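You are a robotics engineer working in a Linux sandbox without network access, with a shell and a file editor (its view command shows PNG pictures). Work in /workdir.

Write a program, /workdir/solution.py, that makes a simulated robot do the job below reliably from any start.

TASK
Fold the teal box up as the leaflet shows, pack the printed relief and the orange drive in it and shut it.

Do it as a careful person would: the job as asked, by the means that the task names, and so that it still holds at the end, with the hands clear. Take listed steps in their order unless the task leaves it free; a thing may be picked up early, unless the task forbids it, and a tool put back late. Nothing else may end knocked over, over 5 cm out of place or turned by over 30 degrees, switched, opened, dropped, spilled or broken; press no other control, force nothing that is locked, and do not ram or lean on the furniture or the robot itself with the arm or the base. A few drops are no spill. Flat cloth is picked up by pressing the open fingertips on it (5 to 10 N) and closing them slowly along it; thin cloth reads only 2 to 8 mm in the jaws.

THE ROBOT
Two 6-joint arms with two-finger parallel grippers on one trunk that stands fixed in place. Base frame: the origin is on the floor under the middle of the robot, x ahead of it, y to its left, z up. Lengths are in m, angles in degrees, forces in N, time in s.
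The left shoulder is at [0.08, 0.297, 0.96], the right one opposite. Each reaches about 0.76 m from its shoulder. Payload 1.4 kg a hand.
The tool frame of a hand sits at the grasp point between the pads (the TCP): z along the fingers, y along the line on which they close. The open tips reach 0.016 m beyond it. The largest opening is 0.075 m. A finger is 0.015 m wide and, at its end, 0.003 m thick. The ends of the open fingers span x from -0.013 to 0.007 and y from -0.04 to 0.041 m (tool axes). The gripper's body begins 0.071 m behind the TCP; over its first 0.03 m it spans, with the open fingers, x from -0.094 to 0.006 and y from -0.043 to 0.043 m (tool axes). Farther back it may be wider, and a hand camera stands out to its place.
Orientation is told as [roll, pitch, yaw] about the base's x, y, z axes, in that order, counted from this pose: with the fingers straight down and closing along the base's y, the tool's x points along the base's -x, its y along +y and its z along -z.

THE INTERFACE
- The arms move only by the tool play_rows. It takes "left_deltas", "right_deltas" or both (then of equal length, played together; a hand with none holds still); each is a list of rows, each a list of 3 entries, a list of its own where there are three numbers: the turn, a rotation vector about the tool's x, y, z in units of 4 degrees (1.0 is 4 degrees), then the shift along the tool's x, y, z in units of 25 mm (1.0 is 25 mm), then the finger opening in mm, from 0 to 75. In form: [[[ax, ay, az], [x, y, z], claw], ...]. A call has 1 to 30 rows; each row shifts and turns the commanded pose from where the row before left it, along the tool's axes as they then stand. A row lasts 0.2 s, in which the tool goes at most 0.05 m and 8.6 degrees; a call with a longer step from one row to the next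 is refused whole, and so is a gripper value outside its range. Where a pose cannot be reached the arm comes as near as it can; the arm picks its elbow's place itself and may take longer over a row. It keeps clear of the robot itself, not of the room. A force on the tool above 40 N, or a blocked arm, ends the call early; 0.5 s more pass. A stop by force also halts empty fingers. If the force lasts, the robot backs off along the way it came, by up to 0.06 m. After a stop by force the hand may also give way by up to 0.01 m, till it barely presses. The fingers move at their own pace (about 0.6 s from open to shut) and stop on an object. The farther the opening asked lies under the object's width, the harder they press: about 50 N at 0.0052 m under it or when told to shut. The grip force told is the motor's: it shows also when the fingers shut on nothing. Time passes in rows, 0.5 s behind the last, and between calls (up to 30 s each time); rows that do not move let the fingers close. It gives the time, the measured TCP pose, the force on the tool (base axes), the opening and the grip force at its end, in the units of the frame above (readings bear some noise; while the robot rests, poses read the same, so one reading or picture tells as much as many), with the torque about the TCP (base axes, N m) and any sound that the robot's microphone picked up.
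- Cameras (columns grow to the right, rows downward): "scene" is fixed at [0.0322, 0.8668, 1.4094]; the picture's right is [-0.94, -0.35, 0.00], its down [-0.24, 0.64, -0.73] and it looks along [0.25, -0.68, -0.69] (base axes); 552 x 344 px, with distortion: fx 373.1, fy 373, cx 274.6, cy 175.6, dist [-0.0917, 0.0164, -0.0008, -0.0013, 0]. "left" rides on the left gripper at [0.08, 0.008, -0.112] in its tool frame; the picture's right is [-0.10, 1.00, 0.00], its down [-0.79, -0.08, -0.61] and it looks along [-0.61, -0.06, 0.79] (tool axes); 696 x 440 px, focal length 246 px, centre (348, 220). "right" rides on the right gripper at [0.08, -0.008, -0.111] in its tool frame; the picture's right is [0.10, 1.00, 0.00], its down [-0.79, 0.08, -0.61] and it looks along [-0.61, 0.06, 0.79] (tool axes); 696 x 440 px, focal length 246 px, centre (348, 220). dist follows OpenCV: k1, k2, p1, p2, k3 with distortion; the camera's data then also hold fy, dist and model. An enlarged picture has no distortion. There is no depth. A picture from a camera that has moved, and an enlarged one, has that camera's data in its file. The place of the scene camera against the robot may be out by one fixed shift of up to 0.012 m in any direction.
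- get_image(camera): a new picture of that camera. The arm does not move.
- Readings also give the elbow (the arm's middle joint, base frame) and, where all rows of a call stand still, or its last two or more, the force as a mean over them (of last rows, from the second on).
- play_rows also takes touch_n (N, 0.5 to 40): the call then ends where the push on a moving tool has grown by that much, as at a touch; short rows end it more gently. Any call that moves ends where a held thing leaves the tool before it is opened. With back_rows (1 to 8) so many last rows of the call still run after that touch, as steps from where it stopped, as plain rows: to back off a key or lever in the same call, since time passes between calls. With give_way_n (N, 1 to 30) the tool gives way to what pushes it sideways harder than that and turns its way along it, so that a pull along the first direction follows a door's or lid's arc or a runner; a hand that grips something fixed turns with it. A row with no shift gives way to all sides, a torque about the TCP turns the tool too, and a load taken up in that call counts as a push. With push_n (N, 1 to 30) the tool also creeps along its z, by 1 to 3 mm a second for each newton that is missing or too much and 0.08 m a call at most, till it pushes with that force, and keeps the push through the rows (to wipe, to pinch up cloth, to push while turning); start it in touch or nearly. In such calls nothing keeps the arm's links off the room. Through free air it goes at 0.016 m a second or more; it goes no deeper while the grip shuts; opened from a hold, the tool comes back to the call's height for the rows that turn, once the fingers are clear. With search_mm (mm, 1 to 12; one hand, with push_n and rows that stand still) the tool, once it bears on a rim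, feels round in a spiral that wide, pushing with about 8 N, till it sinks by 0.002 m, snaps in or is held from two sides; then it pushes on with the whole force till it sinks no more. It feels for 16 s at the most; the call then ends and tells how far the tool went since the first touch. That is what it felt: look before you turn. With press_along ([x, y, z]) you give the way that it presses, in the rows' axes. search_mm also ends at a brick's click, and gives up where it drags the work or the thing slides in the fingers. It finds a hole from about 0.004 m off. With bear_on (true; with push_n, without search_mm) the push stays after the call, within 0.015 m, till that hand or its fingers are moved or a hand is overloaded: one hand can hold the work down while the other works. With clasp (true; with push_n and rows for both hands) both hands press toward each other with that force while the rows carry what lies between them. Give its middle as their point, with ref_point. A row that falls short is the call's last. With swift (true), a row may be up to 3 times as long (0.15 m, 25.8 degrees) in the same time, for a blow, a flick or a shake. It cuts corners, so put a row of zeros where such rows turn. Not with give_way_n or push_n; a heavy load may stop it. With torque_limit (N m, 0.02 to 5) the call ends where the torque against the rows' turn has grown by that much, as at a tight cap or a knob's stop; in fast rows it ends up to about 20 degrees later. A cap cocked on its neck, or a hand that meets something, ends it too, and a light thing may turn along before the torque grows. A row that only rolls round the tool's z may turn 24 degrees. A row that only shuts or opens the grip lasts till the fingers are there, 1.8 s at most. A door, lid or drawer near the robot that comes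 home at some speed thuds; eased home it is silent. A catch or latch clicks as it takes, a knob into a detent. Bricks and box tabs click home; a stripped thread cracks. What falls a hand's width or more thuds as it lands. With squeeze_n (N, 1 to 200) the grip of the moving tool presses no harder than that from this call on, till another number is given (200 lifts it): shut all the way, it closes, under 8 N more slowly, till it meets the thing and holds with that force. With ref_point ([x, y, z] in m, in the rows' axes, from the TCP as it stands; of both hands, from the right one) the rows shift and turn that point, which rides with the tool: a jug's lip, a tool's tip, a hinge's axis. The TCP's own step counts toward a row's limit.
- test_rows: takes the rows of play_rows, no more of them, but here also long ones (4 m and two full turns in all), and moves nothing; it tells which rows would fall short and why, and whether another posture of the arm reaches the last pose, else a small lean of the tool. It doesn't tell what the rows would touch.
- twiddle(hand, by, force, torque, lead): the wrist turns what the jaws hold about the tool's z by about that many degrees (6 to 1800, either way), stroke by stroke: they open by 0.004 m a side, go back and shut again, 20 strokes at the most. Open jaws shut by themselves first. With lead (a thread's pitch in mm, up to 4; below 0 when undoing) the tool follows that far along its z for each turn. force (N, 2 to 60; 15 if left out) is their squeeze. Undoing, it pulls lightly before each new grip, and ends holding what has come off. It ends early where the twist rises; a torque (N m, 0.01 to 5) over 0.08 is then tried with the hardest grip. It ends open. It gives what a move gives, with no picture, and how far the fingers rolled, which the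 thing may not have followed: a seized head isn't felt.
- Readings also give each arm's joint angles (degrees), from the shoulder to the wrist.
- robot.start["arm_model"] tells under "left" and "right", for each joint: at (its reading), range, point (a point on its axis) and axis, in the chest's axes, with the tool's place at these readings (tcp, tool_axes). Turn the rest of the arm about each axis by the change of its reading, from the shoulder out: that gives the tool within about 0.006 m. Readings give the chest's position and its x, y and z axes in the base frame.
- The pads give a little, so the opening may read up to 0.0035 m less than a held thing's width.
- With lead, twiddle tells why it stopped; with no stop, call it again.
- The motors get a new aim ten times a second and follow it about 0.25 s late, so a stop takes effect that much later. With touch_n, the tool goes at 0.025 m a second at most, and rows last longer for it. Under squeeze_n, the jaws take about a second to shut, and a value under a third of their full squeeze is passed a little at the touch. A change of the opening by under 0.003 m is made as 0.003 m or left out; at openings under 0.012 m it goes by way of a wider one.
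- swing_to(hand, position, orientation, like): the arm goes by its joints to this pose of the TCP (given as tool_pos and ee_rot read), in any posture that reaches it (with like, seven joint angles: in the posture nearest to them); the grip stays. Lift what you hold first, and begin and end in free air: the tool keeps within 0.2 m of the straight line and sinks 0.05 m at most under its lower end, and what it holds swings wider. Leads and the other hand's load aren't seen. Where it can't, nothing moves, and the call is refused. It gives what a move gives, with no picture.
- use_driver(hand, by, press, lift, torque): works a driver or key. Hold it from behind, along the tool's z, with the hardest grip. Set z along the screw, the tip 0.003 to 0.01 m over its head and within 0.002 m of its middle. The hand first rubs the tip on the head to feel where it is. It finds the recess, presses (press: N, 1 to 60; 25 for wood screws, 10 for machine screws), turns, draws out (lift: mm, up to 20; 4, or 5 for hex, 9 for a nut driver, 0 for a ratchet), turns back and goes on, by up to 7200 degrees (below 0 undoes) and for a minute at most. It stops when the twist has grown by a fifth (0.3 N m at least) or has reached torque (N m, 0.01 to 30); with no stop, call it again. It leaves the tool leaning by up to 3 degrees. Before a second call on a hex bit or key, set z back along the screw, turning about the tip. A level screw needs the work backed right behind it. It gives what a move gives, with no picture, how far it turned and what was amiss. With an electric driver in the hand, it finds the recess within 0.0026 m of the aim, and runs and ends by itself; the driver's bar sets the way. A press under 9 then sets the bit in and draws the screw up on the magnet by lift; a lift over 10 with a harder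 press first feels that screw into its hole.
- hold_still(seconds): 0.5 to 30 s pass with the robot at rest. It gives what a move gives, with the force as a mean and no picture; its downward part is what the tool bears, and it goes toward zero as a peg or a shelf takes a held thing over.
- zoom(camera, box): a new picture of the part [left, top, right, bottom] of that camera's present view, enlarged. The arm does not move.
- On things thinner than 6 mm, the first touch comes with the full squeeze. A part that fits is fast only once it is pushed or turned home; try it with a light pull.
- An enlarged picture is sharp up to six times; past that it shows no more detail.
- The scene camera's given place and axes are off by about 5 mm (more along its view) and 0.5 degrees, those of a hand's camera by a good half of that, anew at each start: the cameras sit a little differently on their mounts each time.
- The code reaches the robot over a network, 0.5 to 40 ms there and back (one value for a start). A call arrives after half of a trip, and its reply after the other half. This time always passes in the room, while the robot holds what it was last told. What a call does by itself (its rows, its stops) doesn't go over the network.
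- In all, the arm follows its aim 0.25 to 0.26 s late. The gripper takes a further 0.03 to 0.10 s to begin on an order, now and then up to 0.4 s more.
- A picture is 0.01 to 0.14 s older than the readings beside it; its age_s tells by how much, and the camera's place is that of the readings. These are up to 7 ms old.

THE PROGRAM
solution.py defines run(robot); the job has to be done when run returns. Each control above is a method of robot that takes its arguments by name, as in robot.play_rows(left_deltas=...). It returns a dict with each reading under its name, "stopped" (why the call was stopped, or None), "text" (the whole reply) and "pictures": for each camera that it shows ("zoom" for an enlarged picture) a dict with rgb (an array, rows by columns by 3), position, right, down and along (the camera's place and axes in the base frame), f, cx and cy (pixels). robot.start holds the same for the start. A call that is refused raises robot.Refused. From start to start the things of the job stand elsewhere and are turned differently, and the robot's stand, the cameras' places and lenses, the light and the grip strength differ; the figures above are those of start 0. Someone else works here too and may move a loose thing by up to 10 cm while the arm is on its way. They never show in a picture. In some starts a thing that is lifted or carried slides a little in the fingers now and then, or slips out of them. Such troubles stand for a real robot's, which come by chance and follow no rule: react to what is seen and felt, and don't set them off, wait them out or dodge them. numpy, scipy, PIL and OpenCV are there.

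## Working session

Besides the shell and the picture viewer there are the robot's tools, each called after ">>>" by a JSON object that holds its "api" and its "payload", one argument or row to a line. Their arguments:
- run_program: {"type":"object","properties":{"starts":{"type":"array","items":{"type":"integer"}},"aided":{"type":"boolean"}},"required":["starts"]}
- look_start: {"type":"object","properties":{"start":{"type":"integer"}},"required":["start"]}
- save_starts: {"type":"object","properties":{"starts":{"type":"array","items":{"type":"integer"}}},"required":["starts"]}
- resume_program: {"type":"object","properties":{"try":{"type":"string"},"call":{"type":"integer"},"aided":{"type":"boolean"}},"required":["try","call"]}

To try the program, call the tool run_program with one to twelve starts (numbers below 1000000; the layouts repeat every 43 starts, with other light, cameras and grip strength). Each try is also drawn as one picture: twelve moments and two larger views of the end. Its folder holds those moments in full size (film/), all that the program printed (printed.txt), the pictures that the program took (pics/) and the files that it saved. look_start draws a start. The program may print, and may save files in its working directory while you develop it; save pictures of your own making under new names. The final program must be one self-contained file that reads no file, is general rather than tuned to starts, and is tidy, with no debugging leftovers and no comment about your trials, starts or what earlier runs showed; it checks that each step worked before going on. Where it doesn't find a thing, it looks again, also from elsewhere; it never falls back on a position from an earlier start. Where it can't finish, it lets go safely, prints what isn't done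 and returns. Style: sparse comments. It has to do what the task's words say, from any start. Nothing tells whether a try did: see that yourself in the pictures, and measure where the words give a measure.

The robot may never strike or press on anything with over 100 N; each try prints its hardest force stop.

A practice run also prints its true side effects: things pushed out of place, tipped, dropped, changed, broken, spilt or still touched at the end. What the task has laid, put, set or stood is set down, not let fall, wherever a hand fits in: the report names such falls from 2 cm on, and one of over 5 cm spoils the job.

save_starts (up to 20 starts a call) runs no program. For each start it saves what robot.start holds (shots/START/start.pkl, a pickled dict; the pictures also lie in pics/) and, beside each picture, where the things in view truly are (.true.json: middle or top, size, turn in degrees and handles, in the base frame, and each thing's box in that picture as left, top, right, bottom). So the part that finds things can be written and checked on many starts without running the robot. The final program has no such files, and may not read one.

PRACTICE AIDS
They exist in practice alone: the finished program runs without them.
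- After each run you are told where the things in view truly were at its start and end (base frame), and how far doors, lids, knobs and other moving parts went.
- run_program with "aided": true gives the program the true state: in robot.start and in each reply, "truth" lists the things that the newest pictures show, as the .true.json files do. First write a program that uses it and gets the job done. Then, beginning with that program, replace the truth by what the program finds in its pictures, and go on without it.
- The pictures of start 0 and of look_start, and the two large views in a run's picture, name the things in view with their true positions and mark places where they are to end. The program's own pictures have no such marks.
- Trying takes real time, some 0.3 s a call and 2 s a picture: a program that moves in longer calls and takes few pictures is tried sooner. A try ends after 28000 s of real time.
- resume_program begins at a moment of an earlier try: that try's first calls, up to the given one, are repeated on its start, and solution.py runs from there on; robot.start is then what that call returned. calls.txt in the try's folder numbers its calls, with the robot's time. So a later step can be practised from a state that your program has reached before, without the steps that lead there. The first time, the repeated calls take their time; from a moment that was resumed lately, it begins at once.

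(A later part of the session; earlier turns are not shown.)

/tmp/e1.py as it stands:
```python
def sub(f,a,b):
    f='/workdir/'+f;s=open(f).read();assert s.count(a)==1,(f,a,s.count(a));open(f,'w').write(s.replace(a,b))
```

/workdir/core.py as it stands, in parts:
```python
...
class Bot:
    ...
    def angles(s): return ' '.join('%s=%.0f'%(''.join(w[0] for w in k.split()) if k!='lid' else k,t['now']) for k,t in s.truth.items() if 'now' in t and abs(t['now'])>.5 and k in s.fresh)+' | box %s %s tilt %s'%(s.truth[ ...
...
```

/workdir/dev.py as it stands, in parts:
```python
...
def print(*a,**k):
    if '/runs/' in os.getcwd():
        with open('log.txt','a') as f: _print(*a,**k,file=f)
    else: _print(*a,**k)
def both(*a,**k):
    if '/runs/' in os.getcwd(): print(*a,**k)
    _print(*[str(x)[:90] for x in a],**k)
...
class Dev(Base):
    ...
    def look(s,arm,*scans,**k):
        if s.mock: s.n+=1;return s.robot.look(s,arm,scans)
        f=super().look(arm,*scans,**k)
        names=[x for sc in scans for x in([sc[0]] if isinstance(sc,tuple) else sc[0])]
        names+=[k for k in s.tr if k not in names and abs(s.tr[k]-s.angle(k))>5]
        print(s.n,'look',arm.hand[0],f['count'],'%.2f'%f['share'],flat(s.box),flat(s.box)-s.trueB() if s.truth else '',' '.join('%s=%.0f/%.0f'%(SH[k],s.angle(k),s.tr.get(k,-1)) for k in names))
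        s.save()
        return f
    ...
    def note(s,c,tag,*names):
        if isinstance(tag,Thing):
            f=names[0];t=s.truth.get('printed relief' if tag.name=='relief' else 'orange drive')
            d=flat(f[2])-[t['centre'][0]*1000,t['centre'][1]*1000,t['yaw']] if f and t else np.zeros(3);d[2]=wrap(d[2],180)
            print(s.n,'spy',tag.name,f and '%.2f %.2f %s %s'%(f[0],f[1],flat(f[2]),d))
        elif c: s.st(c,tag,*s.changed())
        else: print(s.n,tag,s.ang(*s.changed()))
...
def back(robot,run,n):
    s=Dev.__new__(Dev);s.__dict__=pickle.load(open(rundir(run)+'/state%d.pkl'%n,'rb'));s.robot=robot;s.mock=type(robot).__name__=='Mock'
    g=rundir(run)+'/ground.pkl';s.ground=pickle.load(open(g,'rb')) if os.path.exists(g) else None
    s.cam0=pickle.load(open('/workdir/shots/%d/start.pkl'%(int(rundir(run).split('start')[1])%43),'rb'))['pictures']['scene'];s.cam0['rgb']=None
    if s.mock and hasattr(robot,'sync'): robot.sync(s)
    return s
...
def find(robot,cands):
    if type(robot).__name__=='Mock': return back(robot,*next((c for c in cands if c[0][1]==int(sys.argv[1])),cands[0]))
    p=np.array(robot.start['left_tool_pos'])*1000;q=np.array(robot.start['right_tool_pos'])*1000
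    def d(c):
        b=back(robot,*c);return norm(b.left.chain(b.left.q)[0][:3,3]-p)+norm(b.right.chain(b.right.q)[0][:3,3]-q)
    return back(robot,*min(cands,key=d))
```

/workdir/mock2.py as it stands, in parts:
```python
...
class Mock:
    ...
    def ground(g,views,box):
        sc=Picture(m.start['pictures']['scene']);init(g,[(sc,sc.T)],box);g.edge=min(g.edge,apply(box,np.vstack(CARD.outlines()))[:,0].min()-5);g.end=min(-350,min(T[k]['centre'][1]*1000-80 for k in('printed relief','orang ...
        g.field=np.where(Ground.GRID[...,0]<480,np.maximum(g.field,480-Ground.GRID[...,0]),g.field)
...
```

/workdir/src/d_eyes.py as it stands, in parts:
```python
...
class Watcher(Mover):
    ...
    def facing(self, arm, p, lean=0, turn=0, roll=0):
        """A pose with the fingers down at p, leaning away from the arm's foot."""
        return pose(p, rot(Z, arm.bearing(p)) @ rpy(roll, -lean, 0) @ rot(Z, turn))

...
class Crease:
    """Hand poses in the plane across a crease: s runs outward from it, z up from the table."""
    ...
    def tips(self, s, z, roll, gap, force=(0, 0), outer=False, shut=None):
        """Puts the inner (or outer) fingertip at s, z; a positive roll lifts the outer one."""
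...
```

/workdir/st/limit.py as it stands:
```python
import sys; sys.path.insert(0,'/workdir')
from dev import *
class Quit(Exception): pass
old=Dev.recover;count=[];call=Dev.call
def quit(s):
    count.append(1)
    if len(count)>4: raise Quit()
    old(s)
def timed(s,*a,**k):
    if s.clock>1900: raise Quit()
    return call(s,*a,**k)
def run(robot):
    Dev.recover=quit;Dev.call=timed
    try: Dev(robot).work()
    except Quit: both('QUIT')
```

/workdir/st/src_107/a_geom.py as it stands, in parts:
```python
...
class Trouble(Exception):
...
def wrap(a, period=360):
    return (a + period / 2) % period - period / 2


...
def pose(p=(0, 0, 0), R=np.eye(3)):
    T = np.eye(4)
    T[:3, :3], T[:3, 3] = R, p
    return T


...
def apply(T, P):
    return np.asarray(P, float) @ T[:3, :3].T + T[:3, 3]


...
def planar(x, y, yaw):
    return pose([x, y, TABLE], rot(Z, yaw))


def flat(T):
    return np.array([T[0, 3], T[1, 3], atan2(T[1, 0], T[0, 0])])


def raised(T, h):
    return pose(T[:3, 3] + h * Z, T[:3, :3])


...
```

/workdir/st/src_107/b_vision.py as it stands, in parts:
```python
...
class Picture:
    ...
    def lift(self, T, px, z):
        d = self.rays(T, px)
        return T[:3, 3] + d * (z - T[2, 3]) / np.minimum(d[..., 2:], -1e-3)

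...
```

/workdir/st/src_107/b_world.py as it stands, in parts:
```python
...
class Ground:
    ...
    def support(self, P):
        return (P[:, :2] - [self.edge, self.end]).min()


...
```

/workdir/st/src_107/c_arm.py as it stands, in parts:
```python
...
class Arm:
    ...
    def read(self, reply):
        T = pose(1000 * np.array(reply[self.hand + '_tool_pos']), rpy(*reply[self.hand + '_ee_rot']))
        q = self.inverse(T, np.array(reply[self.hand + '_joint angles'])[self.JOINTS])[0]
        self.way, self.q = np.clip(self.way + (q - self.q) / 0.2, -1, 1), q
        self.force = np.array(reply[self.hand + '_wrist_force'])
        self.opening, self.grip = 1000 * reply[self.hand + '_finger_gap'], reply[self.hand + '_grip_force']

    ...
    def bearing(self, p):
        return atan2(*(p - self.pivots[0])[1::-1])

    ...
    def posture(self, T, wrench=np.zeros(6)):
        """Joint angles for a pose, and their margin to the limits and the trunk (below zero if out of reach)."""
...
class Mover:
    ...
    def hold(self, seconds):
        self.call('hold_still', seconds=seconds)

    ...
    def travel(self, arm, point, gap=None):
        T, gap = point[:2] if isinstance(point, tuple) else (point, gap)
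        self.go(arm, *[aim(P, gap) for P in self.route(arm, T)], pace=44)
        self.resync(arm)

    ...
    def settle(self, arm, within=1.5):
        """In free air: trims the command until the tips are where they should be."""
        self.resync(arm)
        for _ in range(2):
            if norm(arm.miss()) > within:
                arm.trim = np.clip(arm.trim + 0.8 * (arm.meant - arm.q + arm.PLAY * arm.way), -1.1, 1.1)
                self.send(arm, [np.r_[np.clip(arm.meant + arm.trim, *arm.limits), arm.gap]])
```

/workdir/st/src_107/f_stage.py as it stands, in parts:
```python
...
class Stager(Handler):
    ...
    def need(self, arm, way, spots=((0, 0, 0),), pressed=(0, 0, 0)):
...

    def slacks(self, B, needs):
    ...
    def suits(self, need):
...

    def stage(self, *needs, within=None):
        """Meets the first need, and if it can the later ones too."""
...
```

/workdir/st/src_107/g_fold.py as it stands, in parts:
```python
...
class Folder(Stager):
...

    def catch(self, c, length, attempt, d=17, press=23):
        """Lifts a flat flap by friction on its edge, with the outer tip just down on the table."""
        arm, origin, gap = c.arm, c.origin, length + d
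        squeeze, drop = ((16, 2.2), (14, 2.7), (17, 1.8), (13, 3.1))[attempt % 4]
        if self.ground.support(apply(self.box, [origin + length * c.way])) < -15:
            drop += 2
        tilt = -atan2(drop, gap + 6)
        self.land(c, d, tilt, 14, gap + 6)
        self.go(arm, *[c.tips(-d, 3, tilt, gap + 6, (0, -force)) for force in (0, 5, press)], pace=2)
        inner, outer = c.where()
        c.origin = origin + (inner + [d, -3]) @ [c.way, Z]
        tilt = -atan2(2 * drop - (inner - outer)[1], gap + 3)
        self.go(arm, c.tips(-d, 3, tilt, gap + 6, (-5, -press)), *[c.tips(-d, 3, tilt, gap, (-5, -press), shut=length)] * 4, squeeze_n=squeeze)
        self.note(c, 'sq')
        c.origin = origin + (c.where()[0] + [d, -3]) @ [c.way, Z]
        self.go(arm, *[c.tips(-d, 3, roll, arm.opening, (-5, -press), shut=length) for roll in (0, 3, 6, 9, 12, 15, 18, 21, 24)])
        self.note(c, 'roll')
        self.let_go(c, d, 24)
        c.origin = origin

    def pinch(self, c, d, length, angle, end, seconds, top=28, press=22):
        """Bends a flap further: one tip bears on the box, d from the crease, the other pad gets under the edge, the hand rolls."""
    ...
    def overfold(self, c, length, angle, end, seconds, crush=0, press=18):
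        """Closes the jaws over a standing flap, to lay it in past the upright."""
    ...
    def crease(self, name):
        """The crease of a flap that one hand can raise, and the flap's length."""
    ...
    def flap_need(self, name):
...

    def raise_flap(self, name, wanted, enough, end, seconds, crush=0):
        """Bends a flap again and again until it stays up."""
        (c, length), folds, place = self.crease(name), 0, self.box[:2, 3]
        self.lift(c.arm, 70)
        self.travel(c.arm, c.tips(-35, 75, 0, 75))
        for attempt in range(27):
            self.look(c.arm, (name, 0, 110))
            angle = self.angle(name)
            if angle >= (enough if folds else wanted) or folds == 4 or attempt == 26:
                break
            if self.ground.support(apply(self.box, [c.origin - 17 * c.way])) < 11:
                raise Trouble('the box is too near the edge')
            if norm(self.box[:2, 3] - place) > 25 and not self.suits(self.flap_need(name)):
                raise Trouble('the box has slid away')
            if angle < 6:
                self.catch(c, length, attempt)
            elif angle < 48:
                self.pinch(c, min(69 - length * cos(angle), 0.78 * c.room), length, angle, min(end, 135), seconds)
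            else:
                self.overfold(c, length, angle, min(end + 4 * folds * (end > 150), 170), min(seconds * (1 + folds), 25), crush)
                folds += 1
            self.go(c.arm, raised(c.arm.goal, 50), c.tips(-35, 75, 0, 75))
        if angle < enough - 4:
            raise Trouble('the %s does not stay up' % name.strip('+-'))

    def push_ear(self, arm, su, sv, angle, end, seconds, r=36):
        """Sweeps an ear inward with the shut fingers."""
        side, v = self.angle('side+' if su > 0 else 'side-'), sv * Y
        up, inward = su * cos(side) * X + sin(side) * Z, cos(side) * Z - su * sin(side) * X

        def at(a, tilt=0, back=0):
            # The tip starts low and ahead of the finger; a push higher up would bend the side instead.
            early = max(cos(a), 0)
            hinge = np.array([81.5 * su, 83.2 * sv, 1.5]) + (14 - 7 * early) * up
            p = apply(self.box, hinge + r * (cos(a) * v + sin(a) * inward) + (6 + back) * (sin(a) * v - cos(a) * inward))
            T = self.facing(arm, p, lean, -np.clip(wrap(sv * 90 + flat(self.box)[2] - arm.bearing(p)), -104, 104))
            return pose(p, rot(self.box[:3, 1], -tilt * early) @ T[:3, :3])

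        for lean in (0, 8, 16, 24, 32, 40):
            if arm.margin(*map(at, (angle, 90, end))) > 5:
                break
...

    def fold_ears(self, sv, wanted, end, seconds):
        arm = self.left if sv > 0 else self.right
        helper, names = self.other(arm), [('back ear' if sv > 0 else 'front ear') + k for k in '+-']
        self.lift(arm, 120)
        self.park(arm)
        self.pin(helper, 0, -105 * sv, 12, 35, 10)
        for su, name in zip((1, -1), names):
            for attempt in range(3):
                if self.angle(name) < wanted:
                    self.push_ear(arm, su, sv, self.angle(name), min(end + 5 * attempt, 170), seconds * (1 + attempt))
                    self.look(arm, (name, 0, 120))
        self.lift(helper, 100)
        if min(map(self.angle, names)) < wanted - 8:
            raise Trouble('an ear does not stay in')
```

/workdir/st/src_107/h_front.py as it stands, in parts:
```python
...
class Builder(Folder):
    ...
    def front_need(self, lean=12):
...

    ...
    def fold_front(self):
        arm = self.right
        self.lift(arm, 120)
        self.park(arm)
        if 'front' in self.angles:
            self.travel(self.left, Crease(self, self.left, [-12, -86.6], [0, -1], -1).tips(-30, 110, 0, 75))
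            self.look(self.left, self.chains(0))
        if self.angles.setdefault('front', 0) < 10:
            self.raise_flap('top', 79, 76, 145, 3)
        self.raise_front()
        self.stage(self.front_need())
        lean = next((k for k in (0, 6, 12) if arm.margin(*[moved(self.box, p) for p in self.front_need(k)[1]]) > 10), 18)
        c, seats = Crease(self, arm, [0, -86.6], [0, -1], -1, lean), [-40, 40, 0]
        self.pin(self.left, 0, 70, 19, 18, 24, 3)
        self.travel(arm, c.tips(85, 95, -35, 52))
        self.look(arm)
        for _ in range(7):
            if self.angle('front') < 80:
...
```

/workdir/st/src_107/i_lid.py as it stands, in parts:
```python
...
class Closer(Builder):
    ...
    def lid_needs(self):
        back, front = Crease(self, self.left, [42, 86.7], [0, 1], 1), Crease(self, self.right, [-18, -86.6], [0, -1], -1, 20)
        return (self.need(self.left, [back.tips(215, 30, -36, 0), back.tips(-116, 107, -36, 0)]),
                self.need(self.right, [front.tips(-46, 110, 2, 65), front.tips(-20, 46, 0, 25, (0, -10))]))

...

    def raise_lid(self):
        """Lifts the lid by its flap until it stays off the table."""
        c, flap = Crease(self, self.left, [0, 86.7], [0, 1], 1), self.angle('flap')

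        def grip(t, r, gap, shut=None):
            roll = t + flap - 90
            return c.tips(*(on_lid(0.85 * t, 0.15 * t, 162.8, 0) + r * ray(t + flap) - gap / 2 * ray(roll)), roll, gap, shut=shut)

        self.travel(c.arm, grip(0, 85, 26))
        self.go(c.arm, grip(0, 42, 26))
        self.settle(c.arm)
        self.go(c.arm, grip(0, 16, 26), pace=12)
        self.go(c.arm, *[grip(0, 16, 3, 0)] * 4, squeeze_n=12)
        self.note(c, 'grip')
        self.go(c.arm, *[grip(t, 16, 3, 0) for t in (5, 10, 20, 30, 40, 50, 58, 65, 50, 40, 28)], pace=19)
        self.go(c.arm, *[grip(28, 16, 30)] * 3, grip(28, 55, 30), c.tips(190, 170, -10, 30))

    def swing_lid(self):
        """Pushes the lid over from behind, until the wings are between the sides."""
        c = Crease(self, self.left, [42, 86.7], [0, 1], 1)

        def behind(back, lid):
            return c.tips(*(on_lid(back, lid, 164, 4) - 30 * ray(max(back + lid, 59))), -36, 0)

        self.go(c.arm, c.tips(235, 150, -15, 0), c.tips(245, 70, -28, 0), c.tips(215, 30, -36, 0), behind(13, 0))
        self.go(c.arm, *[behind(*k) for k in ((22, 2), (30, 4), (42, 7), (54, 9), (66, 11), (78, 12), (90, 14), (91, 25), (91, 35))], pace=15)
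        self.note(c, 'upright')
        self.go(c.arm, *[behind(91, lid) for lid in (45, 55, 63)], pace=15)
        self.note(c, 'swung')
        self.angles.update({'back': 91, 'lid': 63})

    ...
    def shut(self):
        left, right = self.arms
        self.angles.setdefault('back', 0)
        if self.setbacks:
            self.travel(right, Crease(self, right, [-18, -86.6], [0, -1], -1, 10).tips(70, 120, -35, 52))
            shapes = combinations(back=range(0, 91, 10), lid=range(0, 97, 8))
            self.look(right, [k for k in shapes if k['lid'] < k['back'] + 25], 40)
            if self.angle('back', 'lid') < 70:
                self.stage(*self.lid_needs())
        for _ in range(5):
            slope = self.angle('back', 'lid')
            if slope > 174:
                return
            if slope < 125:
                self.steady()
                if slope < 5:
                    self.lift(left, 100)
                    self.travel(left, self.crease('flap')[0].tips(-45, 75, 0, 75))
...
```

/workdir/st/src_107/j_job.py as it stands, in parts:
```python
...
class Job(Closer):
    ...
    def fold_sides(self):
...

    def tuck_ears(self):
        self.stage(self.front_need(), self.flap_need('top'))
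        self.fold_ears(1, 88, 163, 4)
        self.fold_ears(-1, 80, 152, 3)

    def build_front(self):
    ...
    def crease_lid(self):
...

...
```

```bash
cd /workdir; cat > /tmp/e2.py <<'E'
exec(open('/tmp/e1.py').read())
sub('src/g_fold.py',"def catch(self, c, length, attempt, d=17, press=23):","def catch(self, c, length, attempt, jointed, d=17, press=23):")
sub('src/g_fold.py',"""        self.go(arm, *[c.tips(-d, 3, roll, arm.opening, (-5, -press), shut=length) for roll in (0, 3, 6, 9, 12, 15, 18, 21, 24)])
        self.note(c, 'roll')
""","""        self.go(arm, *[c.tips(-d, 3, roll, arm.opening, (-5, -press), shut=length) for roll in range(0, 13 if jointed else 25, 3)])
        if jointed:
            # Squeezed hard, a flap with a second crease in it would buckle there.
            self.note(c, 'half')
            self.go(arm, *[c.tips(-d, 3, roll, arm.opening, (-1, -press), shut=length) for roll in (12, 12, 15, 18, 21, 24, 27)], squeeze_n=8)
        self.note(c, 'roll')
""")
a=open('/workdir/src/g_fold.py').read()
i=a.index("    def raise_flap(");j=a.index("    def fold_ears(")
a=a[:i]+'''    def raise_flap(self, name, wanted, enough, end, seconds, crush=0):
        """Bends a flap again and again until it stays up."""
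        (c, length), folds, place = self.crease(name), 0, self.box[:2, 3]
        self.lift(c.arm, 70)
        self.travel(c.arm, c.tips(-60, 75, 20, 75))
        for attempt in range(27):
            self.look(c.arm, (name, 0, 110))
            angle = self.angle(name)
            if angle >= (enough if folds else wanted) or folds == 4 or attempt == 26:
                break
            if self.ground.support(apply(self.box, [c.origin - 17 * c.way])) < 11:
                raise Trouble('the box is too near the edge')
            if norm(self.box[:2, 3] - place) > 25 and not self.suits(self.flap_need(name)):
                raise Trouble('the box has slid away')
            if angle < 5.5 and (attempt < 4 or attempt % 3 != 1):
                self.catch(c, length, attempt, name == 'top')
            elif angle < (63 if name == 'top' else 54):
                self.pinch(c, min(69 - length * cos(angle), 0.78 * c.room), length, max(angle, 5.5), min(end, 135), seconds)
            else:
                self.overfold(c, length, angle, min(end + 4 * folds * (end > 150), 170), min(seconds * (1 + folds), 25), crush)
                folds += 1
            self.go(c.arm, raised(c.arm.goal, 50), c.tips(-60, 75, 20, 75))
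        if angle < enough - 4:
            raise Trouble('the %s does not stay up' % name.strip('+-'))

    def at_ear(self, arm, su, sv, a, lean=0, tilt=0, back=0, r=36):
        """The shut fingers behind an ear. The tip starts low and ahead of the finger; a push higher up would bend the side."""
        side, v, early = self.angle('side+' if su > 0 else 'side-'), sv * Y, max(cos(a), 0)
        up, inward = su * cos(side) * X + sin(side) * Z, cos(side) * Z - su * sin(side) * X
        hinge = np.array([81.5 * su, 83.2 * sv, 1.5]) + (14 - 7 * early) * up
        p = apply(self.box, hinge + r * (cos(a) * v + sin(a) * inward) + (6 + back) * (sin(a) * v - cos(a) * inward))
        T = self.facing(arm, p, lean, -np.clip(wrap(sv * 90 + flat(self.box)[2] - arm.bearing(p)), -104, 104))
        return pose(p, rot(self.box[:3, 1], -tilt * early) @ T[:3, :3])

    def before_ear(self, arm, su, sv, angle, lean=0):
        slant = su * (inv(self.box) @ self.at_ear(arm, su, sv, 0, lean))[0, 0]
        return self.at_ear(arm, su, sv, angle, lean, 0, 18 + 34 * cos(angle) * max(slant, 0))

    def ear_need(self):
        return self.need(self.right, [self.before_ear(self.right, -1, -1, 0)])

    def push_ear(self, arm, su, sv, angle, end, seconds):
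        """Sweeps an ear inward."""
        def margin(lean):
            return min(arm.margin(*[self.at_ear(arm, su, sv, a, lean) for a in (angle, 90, end)]), 5)

        lean = max((0, 8, 16, 24, 32, 40), key=margin)
        tilt = next((k for k in (12, 8, 4) if su < 0 and arm.margin(self.at_ear(arm, su, sv, angle, lean, k)) > 3), 0)
        start = self.before_ear(arm, su, sv, angle, lean)
        self.travel(arm, raised(start, 60), 0)
        self.go(arm, start)
        self.settle(arm, 2.5)
        self.go(arm, *[self.at_ear(arm, su, sv, a, lean, tilt) for a in np.linspace(angle, end, int((end - angle) / 10) + 2)])
        self.note(None, 'ear %d %d' % (lean, tilt))
        self.hold(seconds)
        way = [self.at_ear(arm, su, sv, a, lean) for a in np.linspace(end, 60, 6)]
        self.go(arm, *way, raised(way[-1], 85))

'''+a[j:]
open('/workdir/src/g_fold.py','w').write(a)
sub('src/j_job.py',"""        self.stage(self.front_need(), self.flap_need('top'))
        self.fold_ears(1, 88, 163, 4)
        self.fold_ears(-1, 80, 152, 3)
""","""        for ears in ((1, 88, 163, 4), (-1, 80, 152, 3)):
            self.stage(self.ear_need(), self.front_need(), self.flap_need('top'))
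            self.fold_ears(*ears)
""")
sub('src/h_front.py',"""        if self.angles.setdefault('front', 0) < 10:
""","""        if self.angles.setdefault('front', 0) < 10:
            self.angles['top'] = self.angle('top') + self.angles.pop('inner', 0)
""")
sub('src/i_lid.py',"""Crease(self, self.left, [42, 86.7], [0, 1], 1), Crease(self, self.right, [-18, -86.6], [0, -1], -1, 20)
        return""","""Crease(self, self.left, [42, 86.7], [0, 1], 1, 12), Crease(self, self.right, [-18, -86.6], [0, -1], -1, 20)
        return""")
sub('src/i_lid.py',"""    def raise_lid(self):
        \"\"\"Lifts the lid by its flap until it stays off the table.\"\"\"
        c, flap = Crease(self, self.left, [0, 86.7], [0, 1], 1), self.angle('flap')
""","""    def behind_lid(self, u):
        \"\"\"The back crease, with the hand leaning as far as it must to reach behind the open lid.\"\"\"
        options = [Crease(self, self.left, [u, 86.7], [0, 1], 1, lean) for lean in (0, 6, 12, 18)]
        return next((c for c in options if c.arm.margin(c.tips(235, 150, -15, 0), c.tips(245, 70, -28, 0)) > 0), options[-1])

    def raise_lid(self):
        \"\"\"Lifts the lid by its flap until it stays off the table.\"\"\"
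        c, flap = self.behind_lid(0), self.angle('flap')
""")
sub('src/i_lid.py',"""        c = Crease(self, self.left, [42, 86.7], [0, 1], 1)

        def behind(back, lid):
""","""        c = self.behind_lid(42)
        lean = c.lean

        def behind(back, lid):
            c.lean = lean * np.clip((126 - back - lid) / 80, 0, 1)
""")
sub('src/i_lid.py',"""k['back'] + 25], 40)
            if self.angle('back', 'lid') < 70:
                self.stage(*self.lid_needs())
""","""k['back'] + 25], span=40)
        if self.angle('back', 'lid') < 70:
            self.stage(*self.lid_needs())
""")
E
python3 /tmp/e2.py; cat chk.sh mall.sh; cat > t1.py <<'E'
from dev import *
s=back(None,(107,19),270)
for x in (350,360,370,380,390,410):
    s.box=planar(x,140,-3);print(x,[round(k,1) for k in s.slacks(s.box,[s.ear_need()])],[round(k,1) for k in s.slacks(s.box,s.lid_needs())][-4:])
E
python3 t1.py | sed 's/np.float64//g'
```

```text
python3 mock2.py ${1:-13} $2 2>&1| grep -E "Error|Refused|^time|Trouble|Stopped|line [0-9]+, in|not done" | tail -8
for s in ${@:-$(seq 0 31)}; do echo $s; done | OMP_NUM_THREADS=1 OPENBLAS_NUM_THREADS=1 xargs -P2 -I{} sh -c 'timeout 250 python3 mock2.py {} > mk/{}.txt 2>&1'
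for s in ${@:-$(seq 0 31)}; do echo "$s: drag $(grep -c '>> drag' mk/$s.txt) take $(grep -c '>> take' mk/$s.txt) pull $(grep -c '>> pull' mk/$s.txt) $(grep -E 'Error|Trouble|Not done' mk/$s.txt | sort -u | cut -c1-60| tr '\n' '|') $(grep '^time' mk/$s.txt | sed 's/np.int64//g; s/[(),:{}'"'"']//g' | cut -c1-230)"; done
350 [(27.0), (23.4), (189.0), (-4.8)] [(29.0), (55.9), (33.3), (16.8)]
360 [(27.0), (13.6), (199.0), (-3.9)] [(27.9), (55.8), (32.7), (26.5)]
370 [(27.0), (4.1), (191.7), (1.9)] [(26.7), (55.7), (32.0), (36.2)]
380 [(27.0), (-10.8), (182.8), (10.8)] [(25.4), (55.6), (31.2), (44.5)]
390 [(27.0), (-19.5), (172.8), (19.0)] [(23.9), (55.5), (30.2), (43.7)]
410 [(27.0), (-37.8), (152.8), (18.8)] [(20.2), (55.3), (28.0), (41.7)]
```

```bash
cd /workdir; cat > t1.py <<'E'
from dev import *
for st in (19,20,11,10,23,1,6,13):
    n=int([l for l in open('runs/107_start%d/log.txt'%st) if '>> tuck_ears' in l][0].split()[0])
    s=back(None,(107,st),n);s.box=planar(370,140,0);a=s.right
    o=[]
    for lean in (0,8):
      T=s.before_ear(a,-1,-1,0,lean);o+=[a.posture(T)[0][5],a.posture(T)[1]]
      T=s.at_ear(a,-1,-1,90,lean);o+=[a.posture(T)[0][5],a.posture(T)[1]]
    T=s.before_ear(s.left,-1,1,0,0);o+=[s.left.posture(T)[0][5],s.left.posture(T)[1]]
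    print(st,a.error[:6],a.limits[:,5],np.array(o))
E
python3 t1.py | sed 's/np.float64//g'
```

```text
19 [-0.   0.2 -0.7  1.5  0.8 -2.2] [-118.  118.] [ 98.7  12.3 100.   18.   98.3   7.   99.8  18.2  91.3  24.9]
20 [-0.   0.2 -1.1  2.8 -2.8  2.5] [-118.  118.] [95.6 -1.6 96.6 21.4 95.4 -2.4 96.5 21.5 86.7 25.3]
11 [-0.  -0.3 -0.3  0.3  1.5 -1.3] [-118.  118.] [98.1 10.1 99.2 18.8 97.7  6.6 99.  19.  86.6 25.6]
10 [-0.  -0.8  0.3  1.5 -0.   1. ] [-118.  118.] [97.4 -1.8 98.2 19.8 97.1 -3.  98.  20.  89.3 26.3]
23 [ 0.  -0.1 -0.4  2.8  0.7 -0.4] [-118.  118.] [96.3 17.6 97.7 20.3 95.8 12.1 97.4 20.6 89.3 25.3]
1 [-0.  -0.6  0.  -2.6 -1.7 -4.8] [-118.  118.] [102.    1.6 103.   15.  101.6  -2.9 102.8  15.2  91.   25.2]
6 [-0.  -0.3 -0.3  0.9  0.7 -5.3] [-118.  118.] [100.5  17.5 102.   16.  100.   13.  101.7  16.3  89.6  25. ]
13 [ 0.  -0.9  0.8  1.3  1.5  1.2] [-118.  118.] [96.   7.7 97.  21.  95.6  4.6 96.8 21.2 89.  25.6]
```

```bash
cd /workdir; sed -i 's/, -104, 104))/, -112, 112))/' src/g_fold.py; python3 t1.py | sed 's/np.float64//g' | cut -d']' -f3; cp st/limit.py solution.py; sh mall.sh 19 12 7 20
```

```text
 [107.   11.  108.2   9.8 106.5  11.5 107.9  10.1  91.3  24.9
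 [103.8   4.  104.8  13.2 103.6   1.5 104.7  13.3  86.7  25.3
 [106.3  11.7 107.4  10.6 105.9  12.1 107.2  10.8  86.6  25.6
 [105.6   5.  106.4  11.6 105.3   1.7 106.2  11.8  89.3  26.3
 [104.5  13.5 105.9  12.1 104.   14.  105.6  12.4  89.3  25.3
 [110.2   7.8 111.2   6.8 109.8   5.5 111.    7.   91.   25.2
 [108.7   9.3 110.1   7.9 108.2   9.8 109.8   8.2  89.6  25. 
 [104.2  13.8 105.2  12.8 103.9  10.5 105.   13.   89.   25.6
19: drag 1 take 4 pull 0  time 673 pics 38 cpu 12 tuck apart 21 361 r 362 84 853
12: drag 1 take 3 pull 1  time 673 pics 38 cpu 13 tuck apart 21 358 r 362 84 853
7: drag 4 take 2 pull 0  time 680 pics 41 cpu 10 tuck apart 21 364 r 362 84 853
20: drag 1 take 2 pull 1  time 652 pics 38 cpu 11 tuck apart 21 340 r 362 84 853
```

```bash
cd /workdir; grep -n ">> crease_lid" runs/107_start20/log.txt | head -1; cat > solution.py <<'E'
import sys; sys.path.insert(0,'/workdir')
from dev import *
def run(robot):
    b=find(robot,[((107,9),273),((105,8),353),((107,7),136),((107,20),474)])
    for a in b.arms: a.caution=0
    try:
        if b.n in (273,353): b.raise_flap('top',79,76,145,3)
        elif b.n==136: b.fold_sides()
        else: b.crease_lid()
    except Trouble as t: both('Trouble',t)
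E
for s in 9 8 7 20; do sh chk.sh $s; done
```

```text
150:475 >> crease_lid t=768
time 30 pics 3 cpu 0 {}
time 30 pics 3 cpu 0 {}
time 72 pics 6 cpu 1 {}
time 114 pics 8 cpu 1 {}
```

>>> {"api": "resume_program", "payload": {
  "try": "runs/107_start9",
  "call": 273,
  "aided": true
}}

```text
start 9: the program ran to its end; ended at 579 s after 87 calls; force stops 0; side effects: none; picture: runs/108_start9/film.png
truly, at the start (base frame, m): teal box middle [0.396, 0.174, 0.741], turned 18.0 degrees; printed relief middle [0.477, -0.208, 0.752], turned -137.0 degrees; teal box inside top [0.396, 0.176, 0.743], turned 18.0 degrees; orange drive middle [0.292, -0.022, 0.749], turned -43.0 degrees; teal box left side middle [0.298, 0.143, 0.741], turned to 0.0 degrees (shut 90.0, open 0.0); teal box left back ear middle [0.265, 0.245, 0.741], turned to 0.0 degrees (shut 90.0, open 0.0); teal box back wall middle [0.363, 0.277, 0.741], turned to -0.0 degrees (shut 90.0, open 0.0); teal box left front ear middle [0.332, 0.038, 0.741], turned to -0.0 degrees (shut 90.0, open 0.0); teal box front wall middle [0.43, 0.071, 0.741], turned to -0.0 degrees (shut 90.0, open 0.0); teal box left lid wing middle [0.241, 0.349, 0.741], turned to 0.0 degrees (shut 90.0, open 0.0); teal box wall top middle [0.437, 0.048, 0.741], turned to -0.0 degrees (shut 90.0, open 0.0); teal box right side middle [0.494, 0.206, 0.741], turned to 0.0 degrees (shut 90.0, open 0.0); teal box inner wall middle [0.445, 0.025, 0.741], turned to 0.0 degrees (shut 90.0, open 0.0); teal box lid middle [0.331, 0.375, 0.741], turned to 0.0 degrees (shut 90.0, open 0.0); teal box right back ear middle [0.461, 0.309, 0.741], turned to 0.0 degrees (shut 90.0, open 0.0); teal box right front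 ear middle [0.528, 0.101, 0.741], turned to -0.0 degrees (shut 90.0, open 0.0)
truly, at the end (base frame, m): teal box middle [0.351, 0.14, 0.742], turned 0.0 degrees; printed relief middle [0.477, -0.208, 0.752], turned -137.0 degrees; teal box inside top [0.351, 0.142, 0.743], turned 0.0 degrees; orange drive middle [0.369, -0.187, 0.749], turned -130.0 degrees; teal box inner wall middle [0.352, 0.005, 0.769], turned to 4.6 degrees (shut 90.0, open 0.0); teal box left front ear middle [0.296, 0.053, 0.765], turned to 82.9 degrees (shut 90.0, open 0.0); teal box front wall middle [0.352, 0.032, 0.741], turned to 0.0 degrees (shut 90.0, open 0.0); teal box wall top middle [0.352, 0.01, 0.745], turned to 75.3 degrees (shut 90.0, open 0.0); teal box right front ear middle [0.408, 0.055, 0.765], turned to 84.4 degrees (shut 90.0, open 0.0); teal box left side middle [0.268, 0.14, 0.763], turned to 85.3 degrees (shut 90.0, open 0.0); teal box right side middle [0.434, 0.141, 0.763], turned to 85.9 degrees (shut 90.0, open 0.0); teal box left back ear middle [0.292, 0.222, 0.765], turned to 91.5 degrees (shut 90.0, open 0.0); teal box right back ear middle [0.41, 0.222, 0.765], turned to 93.6 degrees (shut 90.0, open 0.0); teal box back wall middle [0.351, 0.249, 0.742], turned to -0.3 degrees (shut 90.0, open 0.0); teal box lid middle [0.35, 0.352, 0.741], turned to 0.2 degrees (shut 90.0, open 0.0); teal box left lid wing middle [0.256, 0.354, 0.742], turned to 0.1 degrees (shut 90.0, open 0.0)
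truly, parts that move: teal box left side turns from 90 (shut) to 0 (open) degrees: 0 at the start, 0 to 147.2 on the way, 85.3 at the end; teal box left back ear turns from 90 (shut) to 0 (open) degrees: 0 at the start, -25.9 to 158.8 on the way, 91.5 at the end; teal box back wall turns from 90 (shut) to 0 (open) degrees: -0 at the start, -1 to 0.3 on the way, -0.3 at the end; teal box left front ear turns from 90 (shut) to 0 (open) degrees: -0 at the start, -25.5 to 145.6 on the way, 82.9 at the end; teal box front wall turns from 90 (shut) to 0 (open) degrees: -0 at the start, -0.4 to 0.7 on the way, 0 at the end; teal box left lid wing turns from 90 (shut) to 0 (open) degrees: 0 at the start, 0 to 0.2 on the way, 0.1 at the end; teal box wall top turns from 90 (shut) to 0 (open) degrees: -0 at the start, -0 to 133.5 on the way, 75.3 at the end; teal box right side turns from 90 (shut) to 0 (open) degrees: 0 at the start, 0 to 144.2 on the way, 85.9 at the end
```

>>> {"api": "resume_program", "payload": {
  "try": "runs/105_start8",
  "call": 353,
  "aided": true
}}

```text
start 8: the program ran to its end; ended at 706 s after 99 calls; force stops 0; side effects: none; picture: runs/109_start8/film.png
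truly, at the start (base frame, m): teal box middle [0.437, 0.235, 0.741], turned 157.0 degrees; printed relief middle [0.442, -0.136, 0.752], turned -97.0 degrees; teal box inside top [0.437, 0.233, 0.743], turned 157.0 degrees; orange drive middle [0.559, -0.097, 0.749], turned 84.0 degrees; teal box right side middle [0.342, 0.274, 0.741], turned to 0.0 degrees (shut 90.0, open 0.0); teal box right back ear middle [0.301, 0.175, 0.741], turned to 0.0 degrees (shut 90.0, open 0.0); teal box back wall middle [0.396, 0.135, 0.741], turned to -0.0 degrees (shut 90.0, open 0.0); teal box right front ear middle [0.385, 0.376, 0.741], turned to -0.0 degrees (shut 90.0, open 0.0); teal box front wall middle [0.479, 0.335, 0.741], turned to -0.0 degrees (shut 90.0, open 0.0); teal box wall top middle [0.488, 0.357, 0.741], turned to 0.0 degrees (shut 90.0, open 0.0); teal box left side middle [0.532, 0.195, 0.741], turned to 0.0 degrees (shut 90.0, open 0.0); teal box right lid wing middle [0.268, 0.073, 0.741], turned to 0.0 degrees (shut 90.0, open 0.0); teal box left back ear middle [0.491, 0.096, 0.741], turned to 0.0 degrees (shut 90.0, open 0.0); teal box lid middle [0.356, 0.04, 0.741], turned to 0.0 degrees (shut 90.0, open 0.0); teal box inner wall middle [0.498, 0.38, 0.741], turned to 0.0 degrees (shut 90.0, open 0.0); teal box left front ear middle [0.575, 0.297, 0.741], turned to -0.0 degrees (shut 90.0, open 0.0)
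truly, at the end (base frame, m): teal box middle [0.4, 0.137, 0.742], turned -10.0 degrees; printed relief middle [0.394, -0.201, 0.752], turned -90.0 degrees; teal box inside top [0.4, 0.138, 0.743], turned -10.0 degrees; orange drive middle [0.559, -0.097, 0.749], turned 84.0 degrees; teal box inner wall middle [0.376, 0.003, 0.769], turned to 1.5 degrees (shut 90.0, open 0.0); teal box left front ear middle [0.329, 0.062, 0.765], turned to 83.1 degrees (shut 90.0, open 0.0); teal box front wall middle [0.381, 0.03, 0.742], turned to 0.0 degrees (shut 90.0, open 0.0); teal box wall top middle [0.377, 0.008, 0.745], turned to 76.1 degrees (shut 90.0, open 0.0); teal box right front ear middle [0.44, 0.04, 0.766], turned to 80.6 degrees (shut 90.0, open 0.0); teal box left side middle [0.318, 0.152, 0.763], turned to 85.7 degrees (shut 90.0, open 0.0); teal box right side middle [0.482, 0.122, 0.763], turned to 84.0 degrees (shut 90.0, open 0.0); teal box left back ear middle [0.357, 0.227, 0.765], turned to 95.3 degrees (shut 90.0, open 0.0); teal box right back ear middle [0.473, 0.208, 0.765], turned to 90.6 degrees (shut 90.0, open 0.0); teal box back wall middle [0.419, 0.243, 0.742], turned to -0.1 degrees (shut 90.0, open 0.0); teal box lid middle [0.438, 0.345, 0.741], turned to 0.1 degrees (shut 90.0, open 0.0); teal box left lid wing middle [0.346, 0.364, 0.742], turned to 0.1 degrees (shut 90.0, open 0.0)
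truly, parts that move: teal box right side turns from 90 (shut) to 0 (open) degrees: 0 at the start, 0 to 141 on the way, 84 at the end; teal box right back ear turns from 90 (shut) to 0 (open) degrees: 0 at the start, -10.3 to 157.4 on the way, 90.6 at the end; teal box back wall turns from 90 (shut) to 0 (open) degrees: -0 at the start, -5.9 to 0.3 on the way, -0.1 at the end; teal box right front ear turns from 90 (shut) to 0 (open) degrees: -0 at the start, -10 to 141.6 on the way, 80.6 at the end; teal box front wall turns from 90 (shut) to 0 (open) degrees: -0 at the start, -0.4 to 1.3 on the way, 0 at the end; teal box wall top turns from 90 (shut) to 0 (open) degrees: 0 at the start, 0 to 132.6 on the way, 76.1 at the end; teal box left side turns from 90 (shut) to 0 (open) degrees: 0 at the start, 0 to 149 on the way, 85.7 at the end; teal box right lid wing turns from 90 (shut) to 0 (open) degrees: 0 at the start, 0 to 0.4 on the way, 0.3 at the end
```

>>> {"api": "resume_program", "payload": {
  "try": "runs/107_start7",
  "call": 136,
  "aided": true
}}

```text
start 7: the program ran to its end; ended at 721 s after 302 calls; force stops 0; side effects: none; picture: runs/110_start7/film.png
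truly, at the start (base frame, m): teal box middle [0.464, 0.326, 0.741], turned 161.0 degrees; printed relief middle [0.418, -0.137, 0.752], turned -170.0 degrees; teal box inside top [0.464, 0.324, 0.743], turned 161.0 degrees; orange drive middle [0.6, -0.067, 0.749], turned 35.0 degrees; teal box right front ear middle [0.402, 0.464, 0.741], turned to -0.0 degrees (shut 90.0, open 0.0); teal box right side middle [0.367, 0.359, 0.741], turned to 0.0 degrees (shut 90.0, open 0.0); teal box inner wall middle [0.515, 0.475, 0.741], turned to 0.0 degrees (shut 90.0, open 0.0); teal box wall top middle [0.507, 0.452, 0.741], turned to 0.0 degrees (shut 90.0, open 0.0); teal box front wall middle [0.499, 0.429, 0.741], turned to -0.0 degrees (shut 90.0, open 0.0); teal box right back ear middle [0.332, 0.257, 0.741], turned to 0.0 degrees (shut 90.0, open 0.0); teal box left front ear middle [0.597, 0.398, 0.741], turned to -0.0 degrees (shut 90.0, open 0.0)
truly, at the end (base frame, m): teal box middle [0.382, 0.141, 0.741], turned -1.0 degrees; printed relief middle [0.418, -0.137, 0.752], turned -170.0 degrees; teal box inside top [0.382, 0.143, 0.743], turned -1.0 degrees; orange drive middle [0.6, -0.067, 0.749], turned 35.0 degrees; teal box left side middle [0.296, 0.143, 0.763], turned to 77.2 degrees (shut 90.0, open 0.0); teal box left back ear middle [0.299, 0.251, 0.762], turned to 0.2 degrees (shut 90.0, open 0.0); teal box back wall middle [0.385, 0.249, 0.742], turned to 0.1 degrees (shut 90.0, open 0.0); teal box right side middle [0.467, 0.139, 0.763], turned to 82.3 degrees (shut 90.0, open 0.0); teal box left front ear middle [0.293, 0.033, 0.762], turned to -0.1 degrees (shut 90.0, open 0.0); teal box right back ear middle [0.469, 0.247, 0.763],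 turned to 0.2 degrees (shut 90.0, open 0.0); teal box front wall middle [0.38, 0.033, 0.742], turned to 0.3 degrees (shut 90.0, open 0.0); teal box wall top middle [0.379, 0.008, 0.742], turned to -0.0 degrees (shut 90.0, open 0.0); teal box right front ear middle [0.464, 0.029, 0.763], turned to 0.0 degrees (shut 90.0, open 0.0); teal box lid middle [0.388, 0.352, 0.742], turned to -0.1 degrees (shut 90.0, open 0.0); teal box left lid wing middle [0.294, 0.358, 0.742], turned to -0.0 degrees (shut 90.0, open 0.0); teal box inner wall middle [0.378, -0.016, 0.742], turned to -0.0 degrees (shut 90.0, open 0.0)
truly, parts that move: teal box right front ear turns from 90 (shut) to 0 (open) degrees: -0 at the start, -13.4 to 0.6 on the way, 0 at the end; teal box right side turns from 90 (shut) to 0 (open) degrees: 0 at the start, 0 to 142.6 on the way, 82.3 at the end; teal box inner wall turns from 90 (shut) to 0 (open) degrees: 0 at the start, 0 to 0 on the way, -0 at the end; teal box wall top turns from 90 (shut) to 0 (open) degrees: 0 at the start, 0 to 0 on the way, -0 at the end; teal box front wall turns from 90 (shut) to 0 (open) degrees: -0 at the start, -0.3 to 0.7 on the way, 0.3 at the end; teal box right back ear turns from 90 (shut) to 0 (open) degrees: 0 at the start, -13.7 to 0.4 on the way, 0.2 at the end; teal box left front ear turns from 90 (shut) to 0 (open) degrees: -0 at the start, -0.2 to -0 on the way, -0.1 at the end; teal box right lid wing turns from 90 (shut) to 0 (open) degrees: 0 at the start, 0 to 0.4 on the way, 0.2 at the end
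Trouble the side does not stay up
```

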